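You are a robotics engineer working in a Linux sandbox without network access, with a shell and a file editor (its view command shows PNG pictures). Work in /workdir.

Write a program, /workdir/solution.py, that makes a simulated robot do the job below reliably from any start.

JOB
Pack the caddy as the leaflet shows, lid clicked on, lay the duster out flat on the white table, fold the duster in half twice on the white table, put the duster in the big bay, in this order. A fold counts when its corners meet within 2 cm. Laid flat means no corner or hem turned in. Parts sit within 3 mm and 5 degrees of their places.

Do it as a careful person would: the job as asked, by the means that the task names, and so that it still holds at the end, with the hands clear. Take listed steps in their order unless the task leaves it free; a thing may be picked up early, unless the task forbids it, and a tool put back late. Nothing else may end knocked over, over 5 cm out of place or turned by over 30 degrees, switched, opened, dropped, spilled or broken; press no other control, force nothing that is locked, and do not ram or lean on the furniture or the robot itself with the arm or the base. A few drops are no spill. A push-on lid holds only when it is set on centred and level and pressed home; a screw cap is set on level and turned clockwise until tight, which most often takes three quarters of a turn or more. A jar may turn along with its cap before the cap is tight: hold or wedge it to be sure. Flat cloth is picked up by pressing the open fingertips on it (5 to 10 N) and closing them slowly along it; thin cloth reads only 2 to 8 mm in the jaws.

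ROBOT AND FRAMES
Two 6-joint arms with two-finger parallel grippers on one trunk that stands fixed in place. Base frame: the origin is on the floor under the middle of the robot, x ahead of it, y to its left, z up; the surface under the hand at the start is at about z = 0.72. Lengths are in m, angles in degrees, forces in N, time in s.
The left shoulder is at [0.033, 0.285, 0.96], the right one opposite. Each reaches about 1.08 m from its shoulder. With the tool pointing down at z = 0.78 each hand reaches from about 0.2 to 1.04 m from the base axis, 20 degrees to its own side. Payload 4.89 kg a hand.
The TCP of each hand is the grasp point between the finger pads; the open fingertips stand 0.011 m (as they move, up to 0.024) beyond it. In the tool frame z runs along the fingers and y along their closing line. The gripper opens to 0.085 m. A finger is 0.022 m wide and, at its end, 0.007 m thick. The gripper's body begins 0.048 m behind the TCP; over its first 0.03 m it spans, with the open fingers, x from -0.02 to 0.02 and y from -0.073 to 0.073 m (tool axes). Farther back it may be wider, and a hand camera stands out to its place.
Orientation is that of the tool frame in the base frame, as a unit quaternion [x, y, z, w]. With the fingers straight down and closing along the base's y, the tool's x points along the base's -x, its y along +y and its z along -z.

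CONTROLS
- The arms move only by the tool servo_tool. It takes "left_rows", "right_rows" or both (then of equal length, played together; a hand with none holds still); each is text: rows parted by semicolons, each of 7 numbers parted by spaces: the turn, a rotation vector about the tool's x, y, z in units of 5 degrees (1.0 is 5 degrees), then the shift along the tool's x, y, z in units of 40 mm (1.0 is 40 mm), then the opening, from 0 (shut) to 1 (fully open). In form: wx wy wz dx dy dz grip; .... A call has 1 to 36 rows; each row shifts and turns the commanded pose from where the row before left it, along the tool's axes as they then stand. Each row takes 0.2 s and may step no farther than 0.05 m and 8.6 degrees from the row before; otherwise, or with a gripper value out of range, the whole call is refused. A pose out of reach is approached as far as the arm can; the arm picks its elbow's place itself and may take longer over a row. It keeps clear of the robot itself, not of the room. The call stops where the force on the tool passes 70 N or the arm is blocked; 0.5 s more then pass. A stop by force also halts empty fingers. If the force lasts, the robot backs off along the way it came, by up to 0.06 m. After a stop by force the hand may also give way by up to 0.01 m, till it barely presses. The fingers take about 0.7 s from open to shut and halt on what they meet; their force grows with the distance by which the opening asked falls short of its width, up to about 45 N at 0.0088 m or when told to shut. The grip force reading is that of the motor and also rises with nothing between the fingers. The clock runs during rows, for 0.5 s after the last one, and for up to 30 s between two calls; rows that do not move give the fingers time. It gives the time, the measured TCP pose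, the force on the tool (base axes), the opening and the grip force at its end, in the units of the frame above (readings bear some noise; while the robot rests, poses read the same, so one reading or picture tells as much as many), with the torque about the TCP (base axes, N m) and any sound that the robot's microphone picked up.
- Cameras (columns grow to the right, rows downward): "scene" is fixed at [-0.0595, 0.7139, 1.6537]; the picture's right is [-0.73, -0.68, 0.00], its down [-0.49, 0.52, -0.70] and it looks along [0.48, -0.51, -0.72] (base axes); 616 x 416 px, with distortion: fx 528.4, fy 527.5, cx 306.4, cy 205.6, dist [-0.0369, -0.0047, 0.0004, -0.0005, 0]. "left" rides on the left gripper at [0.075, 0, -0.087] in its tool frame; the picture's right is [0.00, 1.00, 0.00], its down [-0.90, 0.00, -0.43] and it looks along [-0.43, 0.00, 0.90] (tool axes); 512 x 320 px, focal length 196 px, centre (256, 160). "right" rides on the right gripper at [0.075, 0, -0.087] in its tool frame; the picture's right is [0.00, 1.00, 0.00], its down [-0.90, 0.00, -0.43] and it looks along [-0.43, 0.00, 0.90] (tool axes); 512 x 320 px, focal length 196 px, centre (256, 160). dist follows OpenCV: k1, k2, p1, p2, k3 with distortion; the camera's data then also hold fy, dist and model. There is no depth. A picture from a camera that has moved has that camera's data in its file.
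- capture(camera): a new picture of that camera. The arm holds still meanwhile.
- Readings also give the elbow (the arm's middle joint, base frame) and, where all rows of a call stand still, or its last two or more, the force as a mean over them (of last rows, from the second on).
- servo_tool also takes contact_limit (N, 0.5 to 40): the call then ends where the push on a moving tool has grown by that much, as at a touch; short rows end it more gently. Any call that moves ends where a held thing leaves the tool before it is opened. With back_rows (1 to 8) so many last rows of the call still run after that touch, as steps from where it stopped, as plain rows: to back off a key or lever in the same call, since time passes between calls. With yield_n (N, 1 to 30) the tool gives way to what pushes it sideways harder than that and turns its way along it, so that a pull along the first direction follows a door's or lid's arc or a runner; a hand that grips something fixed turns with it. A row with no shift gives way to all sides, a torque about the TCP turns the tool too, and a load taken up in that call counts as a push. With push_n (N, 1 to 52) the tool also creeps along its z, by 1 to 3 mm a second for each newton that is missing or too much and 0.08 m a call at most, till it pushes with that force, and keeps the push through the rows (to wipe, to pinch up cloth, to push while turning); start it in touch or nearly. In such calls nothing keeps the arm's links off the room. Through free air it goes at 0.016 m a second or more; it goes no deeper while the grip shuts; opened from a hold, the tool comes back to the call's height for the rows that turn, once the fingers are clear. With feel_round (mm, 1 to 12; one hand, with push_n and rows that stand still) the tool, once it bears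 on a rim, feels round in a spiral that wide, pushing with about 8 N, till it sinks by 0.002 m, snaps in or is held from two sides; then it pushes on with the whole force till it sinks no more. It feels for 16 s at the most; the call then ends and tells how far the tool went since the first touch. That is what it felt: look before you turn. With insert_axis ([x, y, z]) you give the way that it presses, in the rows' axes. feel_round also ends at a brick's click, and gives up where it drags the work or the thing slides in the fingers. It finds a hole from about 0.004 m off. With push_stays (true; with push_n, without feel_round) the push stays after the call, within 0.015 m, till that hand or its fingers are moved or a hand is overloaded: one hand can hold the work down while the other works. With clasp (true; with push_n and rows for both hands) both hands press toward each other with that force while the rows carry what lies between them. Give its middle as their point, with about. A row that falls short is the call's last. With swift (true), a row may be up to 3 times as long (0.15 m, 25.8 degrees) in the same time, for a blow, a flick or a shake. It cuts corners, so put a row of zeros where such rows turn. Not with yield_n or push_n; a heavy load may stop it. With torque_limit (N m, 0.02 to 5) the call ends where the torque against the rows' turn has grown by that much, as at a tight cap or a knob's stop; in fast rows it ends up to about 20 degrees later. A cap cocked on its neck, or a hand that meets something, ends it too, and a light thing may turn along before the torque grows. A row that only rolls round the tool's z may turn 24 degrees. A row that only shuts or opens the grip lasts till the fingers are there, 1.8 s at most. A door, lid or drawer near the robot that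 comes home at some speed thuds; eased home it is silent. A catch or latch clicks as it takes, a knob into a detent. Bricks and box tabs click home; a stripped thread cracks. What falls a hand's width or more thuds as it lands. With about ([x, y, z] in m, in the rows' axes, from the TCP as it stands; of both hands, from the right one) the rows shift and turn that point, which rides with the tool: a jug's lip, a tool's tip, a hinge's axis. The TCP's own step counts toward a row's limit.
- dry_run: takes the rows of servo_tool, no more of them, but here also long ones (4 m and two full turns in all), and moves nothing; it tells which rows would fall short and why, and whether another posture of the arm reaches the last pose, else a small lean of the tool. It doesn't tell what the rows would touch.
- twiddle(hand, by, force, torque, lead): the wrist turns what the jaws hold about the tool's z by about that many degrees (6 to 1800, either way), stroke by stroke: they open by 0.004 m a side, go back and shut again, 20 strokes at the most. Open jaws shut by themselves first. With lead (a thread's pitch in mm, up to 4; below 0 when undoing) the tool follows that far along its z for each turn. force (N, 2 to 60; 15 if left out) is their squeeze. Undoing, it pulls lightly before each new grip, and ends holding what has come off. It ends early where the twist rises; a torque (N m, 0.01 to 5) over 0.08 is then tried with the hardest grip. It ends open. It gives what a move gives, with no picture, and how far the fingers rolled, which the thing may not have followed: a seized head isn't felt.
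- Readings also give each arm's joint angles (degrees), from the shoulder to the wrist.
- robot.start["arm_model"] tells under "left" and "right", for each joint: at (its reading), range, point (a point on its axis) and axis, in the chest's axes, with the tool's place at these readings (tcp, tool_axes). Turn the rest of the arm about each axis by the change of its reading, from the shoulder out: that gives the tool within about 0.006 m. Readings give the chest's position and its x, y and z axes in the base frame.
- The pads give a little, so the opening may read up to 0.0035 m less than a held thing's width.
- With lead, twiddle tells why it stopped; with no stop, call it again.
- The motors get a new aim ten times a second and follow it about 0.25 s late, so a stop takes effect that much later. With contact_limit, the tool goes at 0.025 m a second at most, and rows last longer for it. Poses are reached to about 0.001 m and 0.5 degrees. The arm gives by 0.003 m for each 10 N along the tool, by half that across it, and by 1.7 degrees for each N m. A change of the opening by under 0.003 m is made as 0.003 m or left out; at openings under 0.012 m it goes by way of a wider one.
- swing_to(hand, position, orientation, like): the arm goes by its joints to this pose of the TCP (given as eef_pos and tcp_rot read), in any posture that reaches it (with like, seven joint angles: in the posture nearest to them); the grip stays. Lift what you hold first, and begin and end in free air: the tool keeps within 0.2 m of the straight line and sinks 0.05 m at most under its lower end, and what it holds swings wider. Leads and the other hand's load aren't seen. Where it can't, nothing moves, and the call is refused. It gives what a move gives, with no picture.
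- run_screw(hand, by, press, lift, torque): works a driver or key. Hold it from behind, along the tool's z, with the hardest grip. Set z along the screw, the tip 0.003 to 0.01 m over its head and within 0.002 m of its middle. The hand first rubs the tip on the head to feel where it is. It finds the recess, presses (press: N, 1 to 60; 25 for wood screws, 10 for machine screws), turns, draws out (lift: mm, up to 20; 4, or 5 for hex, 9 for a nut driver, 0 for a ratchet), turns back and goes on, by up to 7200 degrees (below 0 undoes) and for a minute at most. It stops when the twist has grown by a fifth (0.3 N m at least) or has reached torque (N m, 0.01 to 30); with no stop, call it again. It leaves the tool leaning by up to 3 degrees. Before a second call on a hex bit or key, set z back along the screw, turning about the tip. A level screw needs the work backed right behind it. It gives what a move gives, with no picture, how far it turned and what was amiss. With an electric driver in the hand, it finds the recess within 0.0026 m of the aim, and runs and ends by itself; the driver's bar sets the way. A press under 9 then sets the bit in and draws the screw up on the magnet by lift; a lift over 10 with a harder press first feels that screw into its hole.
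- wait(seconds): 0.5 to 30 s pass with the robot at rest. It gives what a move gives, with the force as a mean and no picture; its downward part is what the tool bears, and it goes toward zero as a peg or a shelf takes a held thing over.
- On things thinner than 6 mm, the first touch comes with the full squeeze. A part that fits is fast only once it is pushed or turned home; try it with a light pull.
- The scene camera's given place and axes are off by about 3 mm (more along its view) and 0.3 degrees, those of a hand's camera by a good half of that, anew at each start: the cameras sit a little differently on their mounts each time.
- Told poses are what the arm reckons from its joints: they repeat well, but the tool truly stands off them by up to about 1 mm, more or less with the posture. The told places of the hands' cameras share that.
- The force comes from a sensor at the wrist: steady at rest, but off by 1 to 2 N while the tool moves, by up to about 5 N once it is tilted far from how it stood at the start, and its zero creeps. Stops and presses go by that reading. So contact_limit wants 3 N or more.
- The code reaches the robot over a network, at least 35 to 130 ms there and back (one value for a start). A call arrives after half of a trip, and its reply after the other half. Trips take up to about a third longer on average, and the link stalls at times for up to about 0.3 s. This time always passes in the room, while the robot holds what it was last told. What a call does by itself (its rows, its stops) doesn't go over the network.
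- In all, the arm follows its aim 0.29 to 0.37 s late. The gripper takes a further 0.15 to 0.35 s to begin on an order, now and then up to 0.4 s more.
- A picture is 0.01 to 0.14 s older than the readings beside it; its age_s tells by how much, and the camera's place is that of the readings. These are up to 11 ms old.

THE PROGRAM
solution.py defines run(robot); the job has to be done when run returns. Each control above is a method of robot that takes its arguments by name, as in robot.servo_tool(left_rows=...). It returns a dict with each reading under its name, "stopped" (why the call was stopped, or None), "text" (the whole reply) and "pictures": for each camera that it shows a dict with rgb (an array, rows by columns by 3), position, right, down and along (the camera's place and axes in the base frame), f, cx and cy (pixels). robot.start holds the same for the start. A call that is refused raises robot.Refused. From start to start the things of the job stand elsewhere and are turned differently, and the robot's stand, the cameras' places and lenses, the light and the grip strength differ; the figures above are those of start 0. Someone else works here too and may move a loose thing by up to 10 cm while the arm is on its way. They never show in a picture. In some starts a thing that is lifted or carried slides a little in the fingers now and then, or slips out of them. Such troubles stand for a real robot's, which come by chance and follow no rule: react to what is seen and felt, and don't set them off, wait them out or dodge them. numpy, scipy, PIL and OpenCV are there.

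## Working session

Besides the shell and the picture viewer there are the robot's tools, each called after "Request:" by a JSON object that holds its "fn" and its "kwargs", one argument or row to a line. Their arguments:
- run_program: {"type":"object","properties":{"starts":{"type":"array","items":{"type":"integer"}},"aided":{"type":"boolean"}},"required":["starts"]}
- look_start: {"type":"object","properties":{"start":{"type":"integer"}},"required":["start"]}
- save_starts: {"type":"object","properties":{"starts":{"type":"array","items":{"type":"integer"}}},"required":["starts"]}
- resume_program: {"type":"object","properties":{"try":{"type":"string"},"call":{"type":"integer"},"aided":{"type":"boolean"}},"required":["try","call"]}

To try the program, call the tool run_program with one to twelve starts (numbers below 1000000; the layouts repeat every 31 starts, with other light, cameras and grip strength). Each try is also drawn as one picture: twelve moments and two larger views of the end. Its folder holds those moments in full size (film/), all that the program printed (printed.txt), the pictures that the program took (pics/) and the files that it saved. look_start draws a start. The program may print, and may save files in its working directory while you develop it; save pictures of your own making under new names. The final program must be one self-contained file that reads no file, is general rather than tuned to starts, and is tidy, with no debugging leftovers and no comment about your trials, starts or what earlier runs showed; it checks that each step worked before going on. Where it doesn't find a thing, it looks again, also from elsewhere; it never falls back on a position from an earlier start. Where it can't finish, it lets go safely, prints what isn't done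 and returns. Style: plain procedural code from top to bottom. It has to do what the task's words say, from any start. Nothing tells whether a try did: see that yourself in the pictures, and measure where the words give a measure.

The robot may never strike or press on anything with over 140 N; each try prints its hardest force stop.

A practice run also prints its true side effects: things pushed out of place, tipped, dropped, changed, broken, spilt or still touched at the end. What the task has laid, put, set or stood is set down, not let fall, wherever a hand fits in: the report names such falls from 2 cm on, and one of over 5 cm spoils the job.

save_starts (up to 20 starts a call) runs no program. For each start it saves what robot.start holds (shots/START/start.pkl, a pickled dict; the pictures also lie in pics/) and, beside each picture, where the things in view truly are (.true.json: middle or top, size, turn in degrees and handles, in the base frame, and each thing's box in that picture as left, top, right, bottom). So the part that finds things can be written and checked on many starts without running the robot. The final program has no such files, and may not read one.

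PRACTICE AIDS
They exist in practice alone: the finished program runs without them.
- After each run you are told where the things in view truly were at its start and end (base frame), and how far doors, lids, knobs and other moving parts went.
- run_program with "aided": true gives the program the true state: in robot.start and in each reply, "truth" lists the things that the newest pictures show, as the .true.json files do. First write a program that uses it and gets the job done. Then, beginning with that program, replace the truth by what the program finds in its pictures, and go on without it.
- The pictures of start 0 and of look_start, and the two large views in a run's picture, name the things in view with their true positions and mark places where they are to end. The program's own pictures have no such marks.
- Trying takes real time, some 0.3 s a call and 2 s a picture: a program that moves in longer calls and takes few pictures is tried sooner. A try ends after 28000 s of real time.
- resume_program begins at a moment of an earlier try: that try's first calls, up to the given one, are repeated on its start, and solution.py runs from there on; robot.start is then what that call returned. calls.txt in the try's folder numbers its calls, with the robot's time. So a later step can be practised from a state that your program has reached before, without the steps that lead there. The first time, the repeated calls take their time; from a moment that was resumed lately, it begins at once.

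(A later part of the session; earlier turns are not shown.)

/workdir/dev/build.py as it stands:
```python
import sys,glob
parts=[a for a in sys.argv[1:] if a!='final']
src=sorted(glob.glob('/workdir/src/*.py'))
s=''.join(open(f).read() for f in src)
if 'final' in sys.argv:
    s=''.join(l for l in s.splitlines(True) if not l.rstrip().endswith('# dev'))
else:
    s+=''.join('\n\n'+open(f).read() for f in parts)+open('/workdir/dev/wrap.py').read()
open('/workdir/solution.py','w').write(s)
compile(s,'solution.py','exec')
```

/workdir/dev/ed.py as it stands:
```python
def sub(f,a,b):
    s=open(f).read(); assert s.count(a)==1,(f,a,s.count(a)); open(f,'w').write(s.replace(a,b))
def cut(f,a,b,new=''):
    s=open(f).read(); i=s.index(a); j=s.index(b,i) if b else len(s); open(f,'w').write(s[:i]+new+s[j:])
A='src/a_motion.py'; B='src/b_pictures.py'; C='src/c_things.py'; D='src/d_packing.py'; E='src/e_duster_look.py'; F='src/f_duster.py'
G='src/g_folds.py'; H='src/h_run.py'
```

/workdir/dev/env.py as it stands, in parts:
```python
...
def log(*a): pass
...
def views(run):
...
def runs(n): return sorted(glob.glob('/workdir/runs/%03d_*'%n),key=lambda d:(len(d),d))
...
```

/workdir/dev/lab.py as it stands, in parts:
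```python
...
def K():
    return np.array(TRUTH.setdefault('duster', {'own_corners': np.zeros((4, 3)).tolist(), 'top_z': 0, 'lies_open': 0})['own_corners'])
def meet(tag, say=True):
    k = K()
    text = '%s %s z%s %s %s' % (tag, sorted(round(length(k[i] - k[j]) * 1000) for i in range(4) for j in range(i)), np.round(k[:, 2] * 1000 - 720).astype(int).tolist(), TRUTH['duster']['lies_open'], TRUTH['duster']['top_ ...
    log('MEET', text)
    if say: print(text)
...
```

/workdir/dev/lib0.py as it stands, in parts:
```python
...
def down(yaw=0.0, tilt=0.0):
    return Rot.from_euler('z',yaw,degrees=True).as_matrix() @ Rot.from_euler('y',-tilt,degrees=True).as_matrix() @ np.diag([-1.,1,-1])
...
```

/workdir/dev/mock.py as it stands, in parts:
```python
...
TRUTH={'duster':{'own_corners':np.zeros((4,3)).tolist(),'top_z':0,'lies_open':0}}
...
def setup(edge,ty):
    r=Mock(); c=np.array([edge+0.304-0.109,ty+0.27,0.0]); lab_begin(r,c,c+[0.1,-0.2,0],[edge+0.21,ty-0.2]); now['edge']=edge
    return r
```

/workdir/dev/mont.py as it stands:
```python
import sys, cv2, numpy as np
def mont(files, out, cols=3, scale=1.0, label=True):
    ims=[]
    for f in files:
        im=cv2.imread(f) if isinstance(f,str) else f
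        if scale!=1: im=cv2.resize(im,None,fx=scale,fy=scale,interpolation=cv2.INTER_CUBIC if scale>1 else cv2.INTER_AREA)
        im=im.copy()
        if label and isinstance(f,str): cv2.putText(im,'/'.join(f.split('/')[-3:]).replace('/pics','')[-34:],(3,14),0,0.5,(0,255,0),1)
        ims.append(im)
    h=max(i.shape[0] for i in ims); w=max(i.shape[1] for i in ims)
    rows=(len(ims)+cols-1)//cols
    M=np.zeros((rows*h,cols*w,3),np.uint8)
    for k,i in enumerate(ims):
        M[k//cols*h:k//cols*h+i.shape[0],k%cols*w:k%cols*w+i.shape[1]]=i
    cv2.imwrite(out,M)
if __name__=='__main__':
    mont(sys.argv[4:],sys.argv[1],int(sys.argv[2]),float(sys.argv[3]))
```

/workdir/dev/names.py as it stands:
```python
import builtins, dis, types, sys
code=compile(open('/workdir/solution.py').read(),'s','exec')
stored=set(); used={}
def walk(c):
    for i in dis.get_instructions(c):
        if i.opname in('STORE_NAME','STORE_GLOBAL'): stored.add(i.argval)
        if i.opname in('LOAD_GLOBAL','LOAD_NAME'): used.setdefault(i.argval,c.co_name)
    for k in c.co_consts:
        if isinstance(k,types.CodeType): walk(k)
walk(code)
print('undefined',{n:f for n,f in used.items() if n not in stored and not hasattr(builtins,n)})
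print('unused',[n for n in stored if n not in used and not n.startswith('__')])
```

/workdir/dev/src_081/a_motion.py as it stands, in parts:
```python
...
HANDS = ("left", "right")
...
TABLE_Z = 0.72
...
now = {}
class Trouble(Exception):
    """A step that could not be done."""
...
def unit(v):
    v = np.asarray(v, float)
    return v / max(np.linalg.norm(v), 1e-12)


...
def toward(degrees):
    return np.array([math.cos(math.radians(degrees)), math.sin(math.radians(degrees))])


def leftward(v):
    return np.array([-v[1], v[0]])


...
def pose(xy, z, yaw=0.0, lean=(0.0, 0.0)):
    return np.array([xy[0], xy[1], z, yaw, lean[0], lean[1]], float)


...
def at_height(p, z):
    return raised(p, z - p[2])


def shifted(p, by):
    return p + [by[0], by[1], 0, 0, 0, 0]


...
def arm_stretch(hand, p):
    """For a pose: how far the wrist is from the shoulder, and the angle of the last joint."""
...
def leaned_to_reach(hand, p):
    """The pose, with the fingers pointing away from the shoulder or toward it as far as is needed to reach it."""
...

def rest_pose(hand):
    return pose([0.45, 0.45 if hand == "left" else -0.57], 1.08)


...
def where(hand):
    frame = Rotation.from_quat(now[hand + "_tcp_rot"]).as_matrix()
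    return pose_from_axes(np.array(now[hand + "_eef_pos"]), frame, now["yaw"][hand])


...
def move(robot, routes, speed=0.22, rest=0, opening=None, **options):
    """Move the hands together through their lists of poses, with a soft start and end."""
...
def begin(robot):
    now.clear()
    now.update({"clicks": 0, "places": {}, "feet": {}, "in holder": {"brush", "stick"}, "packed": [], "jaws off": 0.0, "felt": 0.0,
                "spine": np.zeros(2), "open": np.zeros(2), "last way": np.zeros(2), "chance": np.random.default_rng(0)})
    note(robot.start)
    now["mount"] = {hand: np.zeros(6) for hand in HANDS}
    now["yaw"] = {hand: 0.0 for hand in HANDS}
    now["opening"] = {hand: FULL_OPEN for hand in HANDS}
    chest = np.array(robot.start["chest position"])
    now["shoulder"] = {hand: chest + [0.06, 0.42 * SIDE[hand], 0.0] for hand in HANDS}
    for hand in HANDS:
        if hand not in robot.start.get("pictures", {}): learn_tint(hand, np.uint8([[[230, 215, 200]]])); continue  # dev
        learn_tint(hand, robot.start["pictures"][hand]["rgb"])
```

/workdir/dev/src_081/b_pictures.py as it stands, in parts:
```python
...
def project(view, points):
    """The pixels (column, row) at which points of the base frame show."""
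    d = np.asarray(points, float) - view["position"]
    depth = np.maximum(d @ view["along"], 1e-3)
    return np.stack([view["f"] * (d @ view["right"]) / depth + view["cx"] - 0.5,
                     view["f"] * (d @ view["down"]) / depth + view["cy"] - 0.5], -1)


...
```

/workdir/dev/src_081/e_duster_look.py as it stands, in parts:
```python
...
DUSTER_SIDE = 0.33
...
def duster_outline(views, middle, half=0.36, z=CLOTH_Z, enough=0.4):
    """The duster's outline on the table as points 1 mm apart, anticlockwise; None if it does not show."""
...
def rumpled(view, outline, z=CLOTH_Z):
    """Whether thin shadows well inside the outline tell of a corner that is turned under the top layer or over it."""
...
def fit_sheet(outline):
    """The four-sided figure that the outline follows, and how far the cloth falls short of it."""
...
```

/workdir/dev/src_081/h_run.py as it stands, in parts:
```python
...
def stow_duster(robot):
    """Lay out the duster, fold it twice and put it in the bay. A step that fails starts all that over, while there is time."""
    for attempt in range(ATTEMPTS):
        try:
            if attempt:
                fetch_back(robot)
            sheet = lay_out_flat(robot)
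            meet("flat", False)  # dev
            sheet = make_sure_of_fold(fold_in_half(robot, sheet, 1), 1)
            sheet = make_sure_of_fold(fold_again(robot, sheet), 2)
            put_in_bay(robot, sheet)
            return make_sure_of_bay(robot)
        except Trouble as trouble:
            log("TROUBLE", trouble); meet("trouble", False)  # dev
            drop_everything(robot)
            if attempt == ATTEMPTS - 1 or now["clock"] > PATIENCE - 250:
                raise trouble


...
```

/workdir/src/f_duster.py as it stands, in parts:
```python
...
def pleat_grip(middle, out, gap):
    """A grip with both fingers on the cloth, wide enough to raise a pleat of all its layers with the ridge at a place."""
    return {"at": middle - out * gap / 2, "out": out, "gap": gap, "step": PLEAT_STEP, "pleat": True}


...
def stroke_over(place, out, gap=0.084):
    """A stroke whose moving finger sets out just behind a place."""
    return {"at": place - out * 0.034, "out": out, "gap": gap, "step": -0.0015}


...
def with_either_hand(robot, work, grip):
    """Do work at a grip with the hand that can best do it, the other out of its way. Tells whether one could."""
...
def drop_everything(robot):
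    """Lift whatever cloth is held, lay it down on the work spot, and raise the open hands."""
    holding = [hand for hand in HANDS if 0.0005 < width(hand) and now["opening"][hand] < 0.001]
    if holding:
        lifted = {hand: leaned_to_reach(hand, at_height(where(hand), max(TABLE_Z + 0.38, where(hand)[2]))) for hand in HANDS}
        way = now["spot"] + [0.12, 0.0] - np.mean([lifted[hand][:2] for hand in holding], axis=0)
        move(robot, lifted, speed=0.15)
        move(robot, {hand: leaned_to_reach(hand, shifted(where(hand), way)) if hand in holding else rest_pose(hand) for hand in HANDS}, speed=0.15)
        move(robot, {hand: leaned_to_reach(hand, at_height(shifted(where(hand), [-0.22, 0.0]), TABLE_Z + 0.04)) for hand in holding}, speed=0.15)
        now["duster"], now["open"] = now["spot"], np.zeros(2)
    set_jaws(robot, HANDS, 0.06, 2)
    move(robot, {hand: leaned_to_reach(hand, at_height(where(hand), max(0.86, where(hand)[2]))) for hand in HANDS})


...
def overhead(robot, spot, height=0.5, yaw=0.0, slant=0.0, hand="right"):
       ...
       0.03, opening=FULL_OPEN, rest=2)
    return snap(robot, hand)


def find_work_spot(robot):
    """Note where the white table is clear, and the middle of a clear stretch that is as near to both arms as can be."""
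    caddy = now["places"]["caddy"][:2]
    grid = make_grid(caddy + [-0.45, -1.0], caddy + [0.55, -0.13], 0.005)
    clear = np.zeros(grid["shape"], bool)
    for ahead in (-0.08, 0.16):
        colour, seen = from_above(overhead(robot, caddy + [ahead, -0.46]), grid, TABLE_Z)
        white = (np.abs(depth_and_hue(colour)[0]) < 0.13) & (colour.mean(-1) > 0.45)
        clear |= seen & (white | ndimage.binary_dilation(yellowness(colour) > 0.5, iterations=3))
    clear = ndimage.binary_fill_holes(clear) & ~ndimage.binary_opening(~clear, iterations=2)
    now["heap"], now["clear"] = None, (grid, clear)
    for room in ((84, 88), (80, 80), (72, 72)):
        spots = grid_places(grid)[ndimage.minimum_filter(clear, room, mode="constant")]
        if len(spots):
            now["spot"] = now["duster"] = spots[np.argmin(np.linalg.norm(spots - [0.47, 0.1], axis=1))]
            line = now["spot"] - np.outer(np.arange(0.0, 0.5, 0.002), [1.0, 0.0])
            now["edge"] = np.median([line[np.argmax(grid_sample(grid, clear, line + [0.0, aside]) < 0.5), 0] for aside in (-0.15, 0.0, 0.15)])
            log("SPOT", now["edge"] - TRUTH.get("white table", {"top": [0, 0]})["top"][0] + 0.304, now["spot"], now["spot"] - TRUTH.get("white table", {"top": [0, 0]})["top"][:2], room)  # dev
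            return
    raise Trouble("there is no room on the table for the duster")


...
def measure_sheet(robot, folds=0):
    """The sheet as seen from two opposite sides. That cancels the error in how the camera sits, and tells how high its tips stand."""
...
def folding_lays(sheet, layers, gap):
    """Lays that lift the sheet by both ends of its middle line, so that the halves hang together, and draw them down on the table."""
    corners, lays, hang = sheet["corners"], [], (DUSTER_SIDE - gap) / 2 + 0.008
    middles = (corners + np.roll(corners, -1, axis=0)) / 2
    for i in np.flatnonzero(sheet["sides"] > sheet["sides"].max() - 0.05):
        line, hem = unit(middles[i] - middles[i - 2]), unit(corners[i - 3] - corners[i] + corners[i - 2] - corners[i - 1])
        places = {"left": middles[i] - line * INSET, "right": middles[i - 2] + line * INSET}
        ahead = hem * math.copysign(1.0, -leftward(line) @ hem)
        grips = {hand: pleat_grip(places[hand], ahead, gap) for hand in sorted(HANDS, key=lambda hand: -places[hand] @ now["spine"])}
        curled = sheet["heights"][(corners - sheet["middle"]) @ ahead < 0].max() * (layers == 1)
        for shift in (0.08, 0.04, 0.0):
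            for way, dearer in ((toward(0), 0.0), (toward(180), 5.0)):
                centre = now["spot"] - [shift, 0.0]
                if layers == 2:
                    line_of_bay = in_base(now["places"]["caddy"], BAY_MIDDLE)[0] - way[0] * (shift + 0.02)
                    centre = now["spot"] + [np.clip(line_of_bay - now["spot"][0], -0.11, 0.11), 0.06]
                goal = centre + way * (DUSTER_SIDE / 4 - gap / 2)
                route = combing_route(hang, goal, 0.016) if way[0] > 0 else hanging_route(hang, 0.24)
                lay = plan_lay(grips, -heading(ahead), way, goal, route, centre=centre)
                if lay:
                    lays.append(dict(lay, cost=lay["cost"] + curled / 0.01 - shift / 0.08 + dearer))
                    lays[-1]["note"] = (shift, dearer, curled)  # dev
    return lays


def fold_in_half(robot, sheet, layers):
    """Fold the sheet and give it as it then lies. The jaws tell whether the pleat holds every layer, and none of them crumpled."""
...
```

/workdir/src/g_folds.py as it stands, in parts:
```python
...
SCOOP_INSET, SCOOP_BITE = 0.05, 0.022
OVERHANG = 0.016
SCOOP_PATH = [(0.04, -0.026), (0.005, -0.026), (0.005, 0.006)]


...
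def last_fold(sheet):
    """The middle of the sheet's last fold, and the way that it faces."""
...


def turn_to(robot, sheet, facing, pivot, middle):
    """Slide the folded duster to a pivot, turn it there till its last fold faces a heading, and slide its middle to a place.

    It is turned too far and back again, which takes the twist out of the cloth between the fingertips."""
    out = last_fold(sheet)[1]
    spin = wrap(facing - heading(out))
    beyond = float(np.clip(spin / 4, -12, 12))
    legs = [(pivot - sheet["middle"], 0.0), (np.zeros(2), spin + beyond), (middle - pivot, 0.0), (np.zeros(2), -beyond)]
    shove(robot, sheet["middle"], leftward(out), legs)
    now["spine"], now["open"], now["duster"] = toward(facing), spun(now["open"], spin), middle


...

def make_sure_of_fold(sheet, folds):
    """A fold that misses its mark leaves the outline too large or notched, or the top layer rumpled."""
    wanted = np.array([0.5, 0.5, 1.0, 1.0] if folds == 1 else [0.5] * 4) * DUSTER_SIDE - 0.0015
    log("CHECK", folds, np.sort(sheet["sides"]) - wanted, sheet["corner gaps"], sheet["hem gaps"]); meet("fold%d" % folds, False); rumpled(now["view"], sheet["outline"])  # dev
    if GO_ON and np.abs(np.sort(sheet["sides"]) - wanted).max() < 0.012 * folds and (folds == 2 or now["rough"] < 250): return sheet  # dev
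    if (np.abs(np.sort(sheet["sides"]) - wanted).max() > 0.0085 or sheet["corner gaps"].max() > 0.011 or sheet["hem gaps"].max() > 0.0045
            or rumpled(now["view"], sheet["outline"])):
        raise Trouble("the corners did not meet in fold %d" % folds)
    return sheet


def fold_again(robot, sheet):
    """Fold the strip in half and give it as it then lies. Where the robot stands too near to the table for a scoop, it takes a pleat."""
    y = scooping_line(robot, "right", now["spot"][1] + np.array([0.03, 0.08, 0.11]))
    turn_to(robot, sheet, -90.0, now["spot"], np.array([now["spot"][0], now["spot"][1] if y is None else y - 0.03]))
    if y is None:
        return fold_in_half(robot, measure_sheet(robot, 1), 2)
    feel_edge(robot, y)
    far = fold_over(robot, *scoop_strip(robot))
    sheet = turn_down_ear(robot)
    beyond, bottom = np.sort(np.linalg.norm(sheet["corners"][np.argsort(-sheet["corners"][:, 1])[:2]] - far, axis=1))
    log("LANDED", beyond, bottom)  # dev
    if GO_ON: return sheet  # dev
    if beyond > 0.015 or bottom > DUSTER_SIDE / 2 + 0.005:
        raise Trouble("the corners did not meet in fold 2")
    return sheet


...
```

View /workdir/view/a.png

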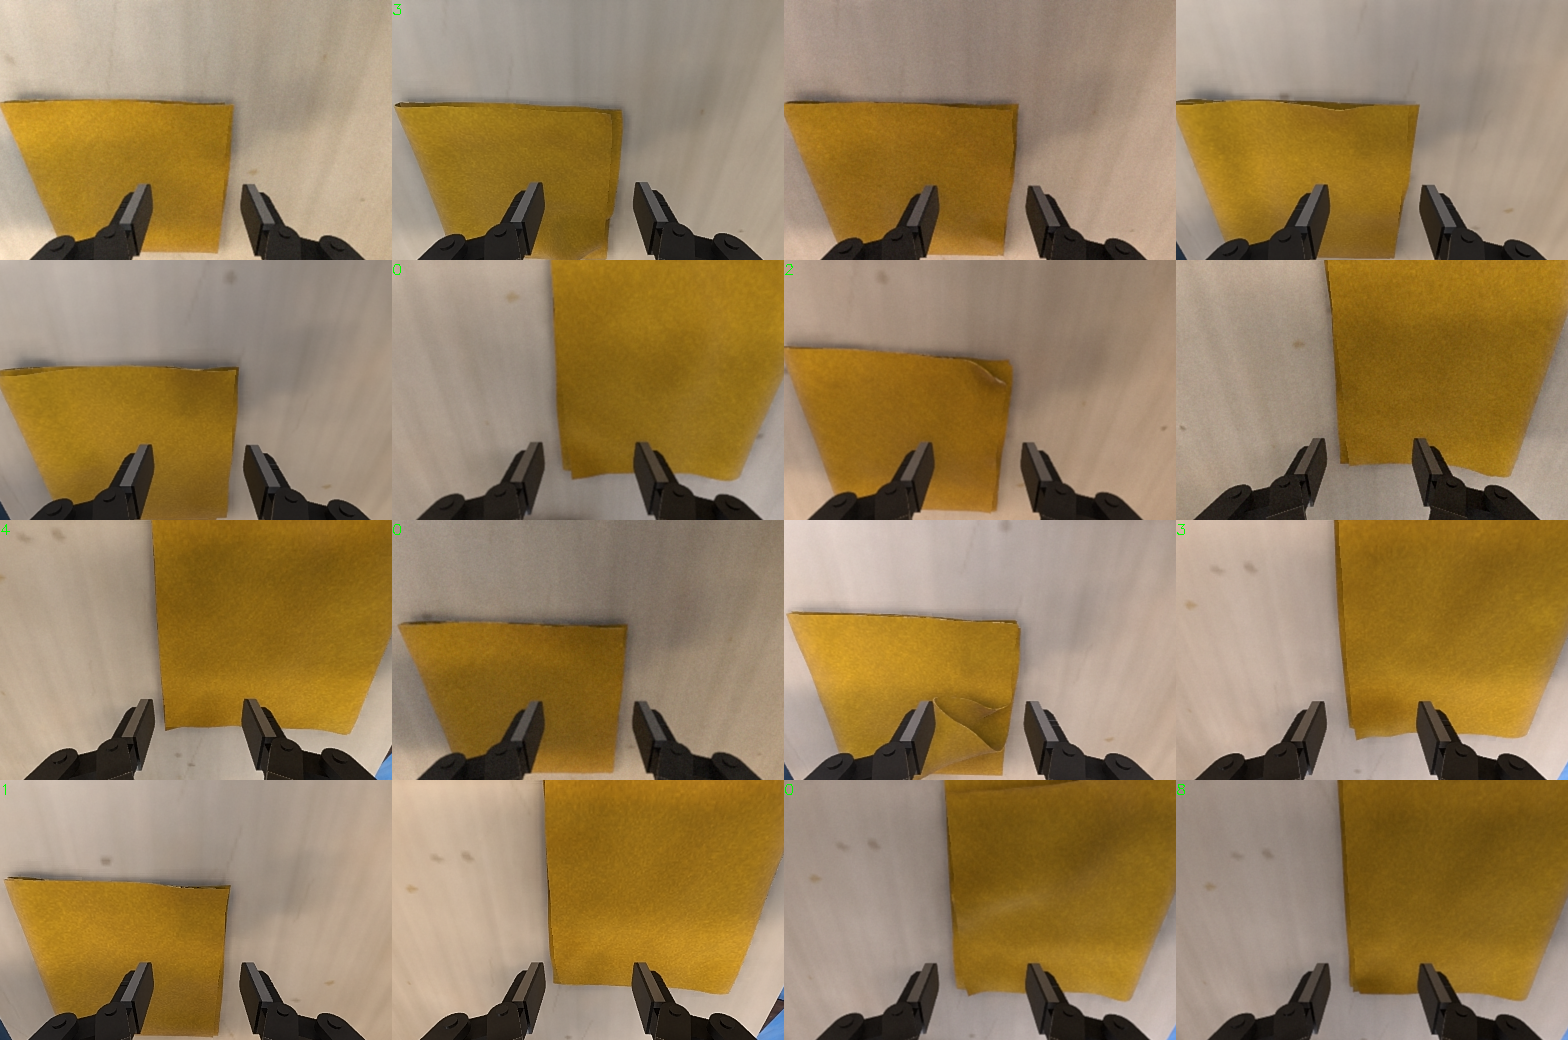

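```bash
cd /workdir; rm -rf dev/src_082; cp -r src dev/src_082; cat > /tmp/e.py <<'E'
exec(open('dev/ed.py').read())
sub(A,'''def rest_pose(hand):
    return pose([0.45, 0.45 if hand == "left" else -0.57], 1.08)
''','''def rest_pose(hand):
    return leaned_to_reach(hand, pose(now["rest"][hand], 1.08))
''')
sub(A,'''    now["mount"] = {hand''','''    now["rest"] = {"left": [0.45, 0.45], "right": [0.45, -0.57]}
    now["mount"] = {hand''')
sub(F,'''    """Note where the white table is clear, and the middle of a clear stretch that is as near to both arms as can be."""
''','''    """Note where the white table is clear, and the middle of a clear stretch that is as near to both arms as can be.

    From now on the left hand rests over the table, so that cloth that clings to a finger does not end on the floor."""
''')
sub(F,'''            log("SPOT",''','''            now["rest"]["left"] = [now["edge"] + 0.2, caddy[1] + 0.08]
            log("SPOT",''')
cut(F,'''        way = now["spot"] + [0.12, 0.0] - np.mean(''','''        now["duster"], now["open"] = now["spot"], np.zeros(2)
    set_jaws''','''        way = now["spot"] - np.mean([lifted[hand][:2] for hand in holding], axis=0)
        laying = [{hand: leaned_to_reach(hand, at_height(shifted(lifted[hand], way + [ahead, 0.0]), TABLE_Z + height)) if hand in holding else rest_pose(hand)
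                   for hand in HANDS} for ahead, height in ((0.15, 0.38), (-0.04, 0.04))]
        for station in [lifted] + laying:
            for _ in range(3):
                if "left the tool" not in (move(robot, station, speed=0.15) or ""):
                    break
''')
sub(F,'''        curled = sheet["heights"][(corners - sheet["middle"]) @ ahead < 0].max() * (layers == 1)
''','''        on_top = np.where((corners - sheet["middle"]) @ ahead < 0, 1.0, 1.5 * ((corners - sheet["middle"]) @ line < 0))
        curled = (sheet["heights"] * on_top).max() * (layers == 1)
''')
sub(G,'''def turn_to(robot''','''def press_spine(robot, sheet):
    """Where the middle of the last fold still stands up, the outline is notched: stroke it down. Gives the sheet."""
    for _ in range(2):
        middle, out = last_fold(sheet)
        spine = sheet["outline"][((sheet["outline"] - middle) @ out > -0.06) & (np.abs((sheet["outline"] - middle) @ leftward(out)) < 0.14)]
        log("SPINE", np.ptp(spine @ out) if len(spine) else 0, sheet["hem gaps"], TRUTH["duster"]["top_z"]); meet("spine", False)  # dev
        if not len(spine) or np.ptp(spine @ out) < 0.011:
            break
        with_either_hand(robot, stroke_flat, stroke_over(spine[np.argmin(spine @ out)] - out * 0.01, out))
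        sheet = measure_sheet(robot, 1)
    return sheet


def turn_to(robot''')
sub(G,'''def make_sure_of_fold(sheet, folds):''','''def top_corner_height(robot, corner, out):
    """How high the top layer's tip stands over a corner of the folded duster, by how far it juts out in a low view."""
    view = overhead(robot, corner, 0.11, 90.0, 55.0)
    outline = duster_outline([view], corner, 0.07)
    if outline is None:
        raise Trouble("the duster's corner is not to be seen")
    tip = outline[np.argmax(outline @ out)] + 0.002 * out
    sight = (tip - view["position"][:2]) / (view["position"][2] - TABLE_Z)
    log("TIP", np.linalg.solve(np.column_stack([-out, sight]), tip - corner), np.round((K() - [*corner, TABLE_Z]) * 1000)); meet("tip", False)  # dev
    return np.linalg.solve(np.column_stack([-out, sight]), tip - corner)[1]


def settle_top_corner(robot, sheet):
    """Uncurl the topmost of the four corners while it stands off the others. Gives the sheet."""
    for tries_left in (2, 1, 0):
        corner = sheet["corners"][np.argmax(sheet["corners"] @ now["open"])]
        out = unit(corner - sheet["middle"])
        height = top_corner_height(robot, corner, out)
        if height < (0.013 if tries_left else TALL):
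            return sheet
        if tries_left:
            with_either_hand(robot, uncurl, pleat_grip(corner - out * 0.048, out, 0.05))
            sheet = measure_sheet(robot, 2)
    raise Trouble("the top corner would not lie down")


def make_sure_of_fold(sheet, folds):''')
sub(G,'''    if GO_ON and np.abs(np.sort(sheet["sides"]) - wanted).max() < 0.012 * folds and (folds == 2 or now["rough"] < 250): return sheet  # dev
    if (np.abs(np.sort(sheet["sides"]) - wanted).max() > 0.0085 or sheet["corner gaps"].max() > 0.011 or sheet["hem gaps"].max() > 0.0045
            or rumpled(now["view"], sheet["outline"])):
''','''    excess, (least, most) = np.sort(sheet["sides"]) - wanted, [(-0.012, 0.0095), (-0.0085, 0.0125)][folds - 1]
    if (excess.min() < least or excess.max() > most or sheet["corner gaps"].max() > 0.0115 or sheet["hem gaps"].max() > 0.0055
            or rumpled(now["view"], sheet["outline"])):
''')
sub(G,'''    if GO_ON: return sheet  # dev
    if beyond > 0.015 or bottom > DUSTER_SIDE / 2 + 0.005:
        raise Trouble("the corners did not meet in fold 2")
    return sheet
''','''    if beyond > 0.015 or bottom > DUSTER_SIDE / 2 + 0.008:
        raise Trouble("the corners did not meet in fold 2")
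    return settle_top_corner(robot, sheet)
''')
sub(G,"OVERHANG = 0.016\n","OVERHANG = 0.016\nTALL = 0.03\n")
sub(H,'''            sheet = make_sure_of_fold(fold_in_half(robot, sheet, 1), 1)
''','''            sheet = make_sure_of_fold(press_spine(robot, fold_in_half(robot, sheet, 1)), 1)
''')
E
python3 /tmp/e.py; cat dev/mock.py; cd dev; cat > t2.py <<'E'
from env import *
import re
for d in runs(82)+runs(81):
    L=open(d+'/log.txt').read().split('\n'); V=None; last=None
    for i,l in enumerate(L):
        m=re.match(r'#\d+ capture (\d+)',l)
        if m: last=int(m.group(1))
        if l.startswith('MEET fold1'):
            V=V or views(d); v=V[last]; k=np.array(v['truth']['duster']['own_corners'])
            sheet=fit_sheet(duster_outline([v],k[:,:2].mean(0)+[0.08,0],0.3)); now['spine']=toward(0)
            middle,out=last_fold(sheet)
            spine = sheet["outline"][((sheet["outline"] - middle) @ out > -0.06) & (np.abs((sheet["outline"] - middle) @ leftward(out)) < 0.14)]
            n=spine[np.argmin(spine@out)]
            print(d[14:17],d[-3:],'ptp %.1f'%(np.ptp(spine@out)*1000),'aside %d'%((n-middle)@leftward(out)*1000),'hem %.1f'%(sheet['hem gaps'].max()*1000),l.split()[-1], l[11:20])
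E
python3 t2.py
```

```text
from env import *
import traceback
TRUTH={'duster':{'own_corners':np.zeros((4,3)).tolist(),'top_z':0,'lies_open':0}}
def log_lay(l): pass
class Mock:
    class Refused(Exception): pass
    def __init__(s):
        s.P={h:rest_pose(h)[:3] for h in HANDS}; s.R={h:axes(rest_pose(h)) for h in HANDS}; s.w={h:0.085 for h in HANDS}; s.t=0; s.bad=[]
        s.start=dict(s.state(),**{'chest position':[0,0,0.96]})
    def state(s):
        r={'clock':s.t,'stopped':None,'text':''}
        for h in HANDS: r.update({h+'_eef_pos':s.P[h].tolist(),h+'_tcp_rot':Rotation.from_matrix(s.R[h]).as_quat().tolist(),h+'_grip_width':max(s.w[h],0.0031),h+'_force':[0.,0,0],h+'_torque':[0.,0,0]})
        return r
    def servo_tool(s,**k):
        for h in HANDS:
            for row in k.get(h+'_rows','').split(';') if h+'_rows' in k else ():
                v=np.array(row.split(),float); assert length(v[3:6])*0.04<=0.05 and length(v[:3])*5<=8.6,(row,traceback.format_stack()[-5:])
                s.P[h]=s.P[h]+s.R[h]@v[3:6]*0.04; s.R[h]=s.R[h]@turn(v[:3]*5); s.w[h]=v[6]*0.085; s.t+=0.2
                p=pose_from_axes(s.P[h],s.R[h],now['yaw'][h])
                if not reachable(h,p): s.bad.append((h,[f.name for f in traceback.extract_stack()[-7:-2]][:3],np.round(p,2).tolist(),np.round(arm_stretch(h,p),3).tolist()))
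        return s.state()
    def dry_run(s,**k): return {'text':''}
    def capture(s,camera):
        R=s.R[camera]
        return {'pictures':{camera:dict(rgb=np.full((320,512,3),200,np.uint8),position=s.P[camera]+R@CAMERA_ON_TOOL,right=R@[0,1,0],down=R@[-0.9,0,-0.43],along=R@[-0.43,0,0.9],f=196,cx=256,cy=160)}}
def setup(edge,ty):
    r=Mock(); c=np.array([edge+0.304-0.109,ty+0.27,0.0]); lab_begin(r,c,c+[0.1,-0.2,0],[edge+0.21,ty-0.2]); now['edge']=edge
    return r
082 470 ptp 7.2 aside -21 hem 3.5 0.733 [5, 7, 32
082 474 ptp 15.7 aside 29 hem 12.8 0.736 [21, 41, 
082 474 ptp 7.4 aside -17 hem 3.3 0.735 [5, 5, 32
082 475 ptp 5.9 aside 22 hem 2.4 0.73 [6, 9, 33
082 477 ptp 4.6 aside -6 hem 2.1 0.73 [2, 5, 33
082 477 ptp 5.5 aside 25 hem 2.8 0.736 [6, 8, 32
082 478 ptp 5.2 aside 19 hem 2.0 0.734 [7, 15, 3
082 478 ptp 4.6 aside 69 hem 2.3 0.729 [5, 6, 32
082 479 ptp 7.0 aside 2 hem 2.7 0.73 [6, 7, 32
082 479 ptp 25.2 aside -14 hem 14.8 0.746 [3, 6, 32
082 480 ptp 12.8 aside 17 hem 6.1 0.741 [6, 11, 3
082 480 ptp 5.4 aside 32 hem 3.0 0.738 [8, 20, 3
082 480 ptp 5.1 aside 63 hem 2.3 0.733 [5, 7, 32
082 482 ptp 12.6 aside 22 hem 6.8 0.737 [1, 5, 33
082 482 ptp 28.8 aside -40 hem 13.1 0.749 [3, 6, 32
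082 482 ptp 3.8 aside -57 hem 2.2 0.735 [4, 13, 3
082 483 ptp 6.0 aside 50 hem 2.0 0.731 [6, 11, 3
082 483 ptp 15.0 aside 32 hem 8.4 0.743 [10, 26, 
082 484 ptp 6.7 aside 10 hem 3.0 0.734 [2, 9, 32
082 484 ptp 5.1 aside -8 hem 2.3 0.735 [1, 15, 3
082 485 ptp 7.3 aside 5 hem 2.7 0.729 [2, 6, 32
082 485 ptp 8.3 aside 14 hem 2.8 0.738 [7, 14, 3
082 485 ptp 7.7 aside -18 hem 3.3 0.733 [4, 6, 33
082 486 ptp 8.9 aside -25 hem 3.9 0.734 [6, 8, 32
082 486 ptp 8.5 aside 0 hem 3.5 0.734 [3, 3, 33
081 435 ptp 6.0 aside 28 hem 2.2 0.731 [2, 12, 3
081 436 ptp 3.2 aside -62 hem 2.0 0.735 [7, 10, 3
081 437 ptp 7.1 aside 23 hem 3.0 0.733 [2, 13, 3
081 440 ptp 5.9 aside 18 hem 2.4 0.732 [1, 12, 3
081 441 ptp 6.4 aside 36 hem 2.9 0.734 [5, 14, 3
081 442 ptp 7.4 aside 33 hem 3.0 0.733 [12, 13, 
081 447 ptp 3.8 aside -102 hem 2.1 0.736 [6, 12, 3
081 450 ptp 5.5 aside 19 hem 2.2 0.729 [7, 8, 32
081 462 ptp 5.6 aside -1 hem 2.0 0.733 [4, 9, 32
081 464 ptp 6.0 aside 3 hem 2.4 0.732 [2, 2, 33
```

```bash
cd /workdir/dev; sed -i 's/s.P={h:rest_pose(h)\[:3\] for h in HANDS}/now["rest"]={"left":[0.45,0.45],"right":[0.45,-0.57]}; s.P={h:rest_pose(h)[:3] for h in HANDS}/' mock.py; cat > t2.py <<'E'
from mock import *
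import env
for edge in (0.21,0.31,0.36,0.46,0.56):
  for ty in (-0.06,0.14):
    r=setup(edge,ty); now['rest']['left']=[edge+0.2,ty+0.35]
    for dx in (0.25,0.32):
        corner=np.array([edge+dx,ty-0.1])
        overhead(r,corner-0.08,0.27,90.0,17.0); t=r.t
        v=overhead(r,corner,0.11,90.0,55.0); p=where('right')
        print(edge,ty,dx,np.round(rest_pose('left'),2),np.round(p,2),np.round(arm_stretch('right',p),2),'%.1f'%(r.t-t),np.round(project(v,np.array([[*corner,0.722]]))),len(r.bad))
    now['opening']['right']=0.0; drop_everything(r); print('  ',np.round(where('right'),2),now['spot'],r.bad[:1])
E
python3 t2.py
```

```text
0.21 -0.06 0.25 [0.41 0.29 1.08 0.   0.   0.  ] [ 0.46 -0.2   0.82 90.   -0.   45.  ] [  0.29 107.85] 3.2 [[256. 107.]] 0
0.21 -0.06 0.32 [0.41 0.29 1.08 0.   0.   0.  ] [ 0.53 -0.2   0.82 90.   -0.   45.  ] [  0.36 105.17] 3.2 [[255. 107.]] 0
   [ 0.38 -0.26  0.86 90.   -0.   45.  ] [ 0.42 -0.26] []
0.21 0.14 0.25 [0.41 0.49 1.08 0.   0.   0.  ] [ 0.46 -0.    0.82 90.   -0.   45.  ] [ 0.35 69.18] 3.2 [[256. 107.]] 0
0.21 0.14 0.32 [0.41 0.49 1.08 0.   0.   0.  ] [ 0.53 -0.    0.82 90.   -0.   45.  ] [ 0.42 71.87] 3.2 [[255. 107.]] 0
   [ 3.8e-01 -6.0e-02  8.6e-01  9.0e+01 -0.0e+00  4.5e+01] [ 0.42 -0.06] []
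0.31 -0.06 0.25 [0.51 0.29 1.08 0.   0.   0.  ] [ 0.56 -0.2   0.82 90.   -0.   45.  ] [  0.39 104.25] 3.2 [[256. 107.]] 0
0.31 -0.06 0.32 [0.51 0.29 1.08 0.   0.   0.  ] [ 0.63 -0.2   0.82 90.   -0.   45.  ] [  0.46 102.49] 3.2 [[255. 107.]] 0
   [ 0.48 -0.26  0.86 90.   -0.   45.  ] [ 0.52 -0.26] []
0.31 0.14 0.25 [0.51 0.49 1.08 0.   0.   0.  ] [ 0.56 -0.    0.82 90.   -0.   45.  ] [ 0.44 72.84] 3.2 [[256. 107.]] 0
0.31 0.14 0.32 [0.51 0.49 1.08 0.   0.   0.  ] [ 0.63 -0.    0.82 90.   -0.   45.  ] [ 0.51 74.75] 3.2 [[255. 107.]] 0
   [ 4.8e-01 -6.0e-02  8.6e-01  9.0e+01 -0.0e+00  4.5e+01] [ 0.52 -0.06] []
0.36 -0.06 0.25 [0.56 0.29 1.08 0.   0.   0.  ] [ 0.61 -0.2   0.82 90.   -0.   45.  ] [  0.44 102.95] 3.2 [[255. 107.]] 0
0.36 -0.06 0.32 [0.56 0.29 1.08 0.   0.   0.  ] [ 0.68 -0.2   0.82 90.   -0.   45.  ] [  0.51 101.48] 3.2 [[256. 107.]] 0
   [ 0.53 -0.26  0.86 90.   -0.   45.  ] [ 0.57 -0.26] []
0.36 0.14 0.25 [0.56 0.49 1.08 0.   0.   0.  ] [ 0.61 -0.    0.82 90.   -0.   45.  ] [ 0.49 74.25] 3.2 [[255. 107.]] 0
0.36 0.14 0.32 [0.56 0.49 1.08 0.   0.   0.  ] [ 0.68 -0.    0.82 90.   -0.   45.  ] [ 0.56 75.89] 3.2 [[256. 107.]] 0
   [ 5.3e-01 -6.0e-02  8.6e-01  9.0e+01 -0.0e+00  4.5e+01] [ 0.57 -0.06] []
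0.46 -0.06 0.25 [0.66 0.29 1.08 0.   0.   0.  ] [ 0.71 -0.2   0.82 90.   -0.   45.  ] [  0.54 100.95] 3.2 [[255. 107.]] 0
0.46 -0.06 0.32 [0.66 0.29 1.08 0.   0.   0.  ] [ 0.78 -0.2   0.82 90.   -0.   45.  ] [ 0.61 99.88] 3.2 [[256. 107.]] 0
   [ 0.63 -0.26  0.86 90.   -0.   45.  ] [ 0.67 -0.26] []
0.46 0.14 0.25 [0.66 0.49 1.08 0.   0.   0.  ] [ 0.71 -0.    0.82 90.   -0.   45.  ] [ 0.58 76.49] 3.2 [[255. 107.]] 0
0.46 0.14 0.32 [0.66 0.49 1.08 0.   0.   0.  ] [ 0.78 -0.    0.82 90.   -0.   45.  ] [ 0.65 77.73] 3.2 [[255. 107.]] 0
   [ 6.3e-01 -6.0e-02  8.6e-01  9.0e+01 -0.0e+00  4.5e+01] [ 0.67 -0.06] []
0.56 -0.06 0.25 [0.76 0.29 1.08 0.   0.   0.  ] [ 0.81 -0.2   0.82 90.   -0.   45.  ] [ 0.64 99.48] 3.2 [[255. 107.]] 0
0.56 -0.06 0.32 [0.76 0.29 1.08 0.   0.   0.  ] [ 0.88 -0.2   0.82 90.   -0.   45.  ] [ 0.71 98.67] 3.2 [[255. 107.]] 0
   [ 0.73 -0.26  0.86 90.   -0.   45.  ] [ 0.77 -0.26] []
0.56 0.14 0.25 [0.76 0.49 1.08 0.   0.   0.  ] [ 0.81 -0.    0.82 90.    0.   45.  ] [ 0.68 78.19] 3.2 [[256. 107.]] 0
0.56 0.14 0.32 [0.76 0.49 1.08 0.   0.   0.  ] [ 0.88 -0.    0.82 90.    0.   45.  ] [ 0.75 79.15] 3.2 [[255. 107.]] 0
   [ 7.300e-01 -6.000e-02  8.600e-01  9.000e+01  2.670e+00  4.636e+01] [ 0.77 -0.06] []
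```

```bash
cd /workdir; printf 'AGAIN = True; LIMIT = 1350\n' > dev/x26.py; python3 dev/build.py dev/lab.py dev/x26.py; python3 dev/names.py
```

```text
undefined {}
unused ['print_', 'no_packing', '_time', 'lab_begin', 'os', 'pop', 'GO_ON']
```

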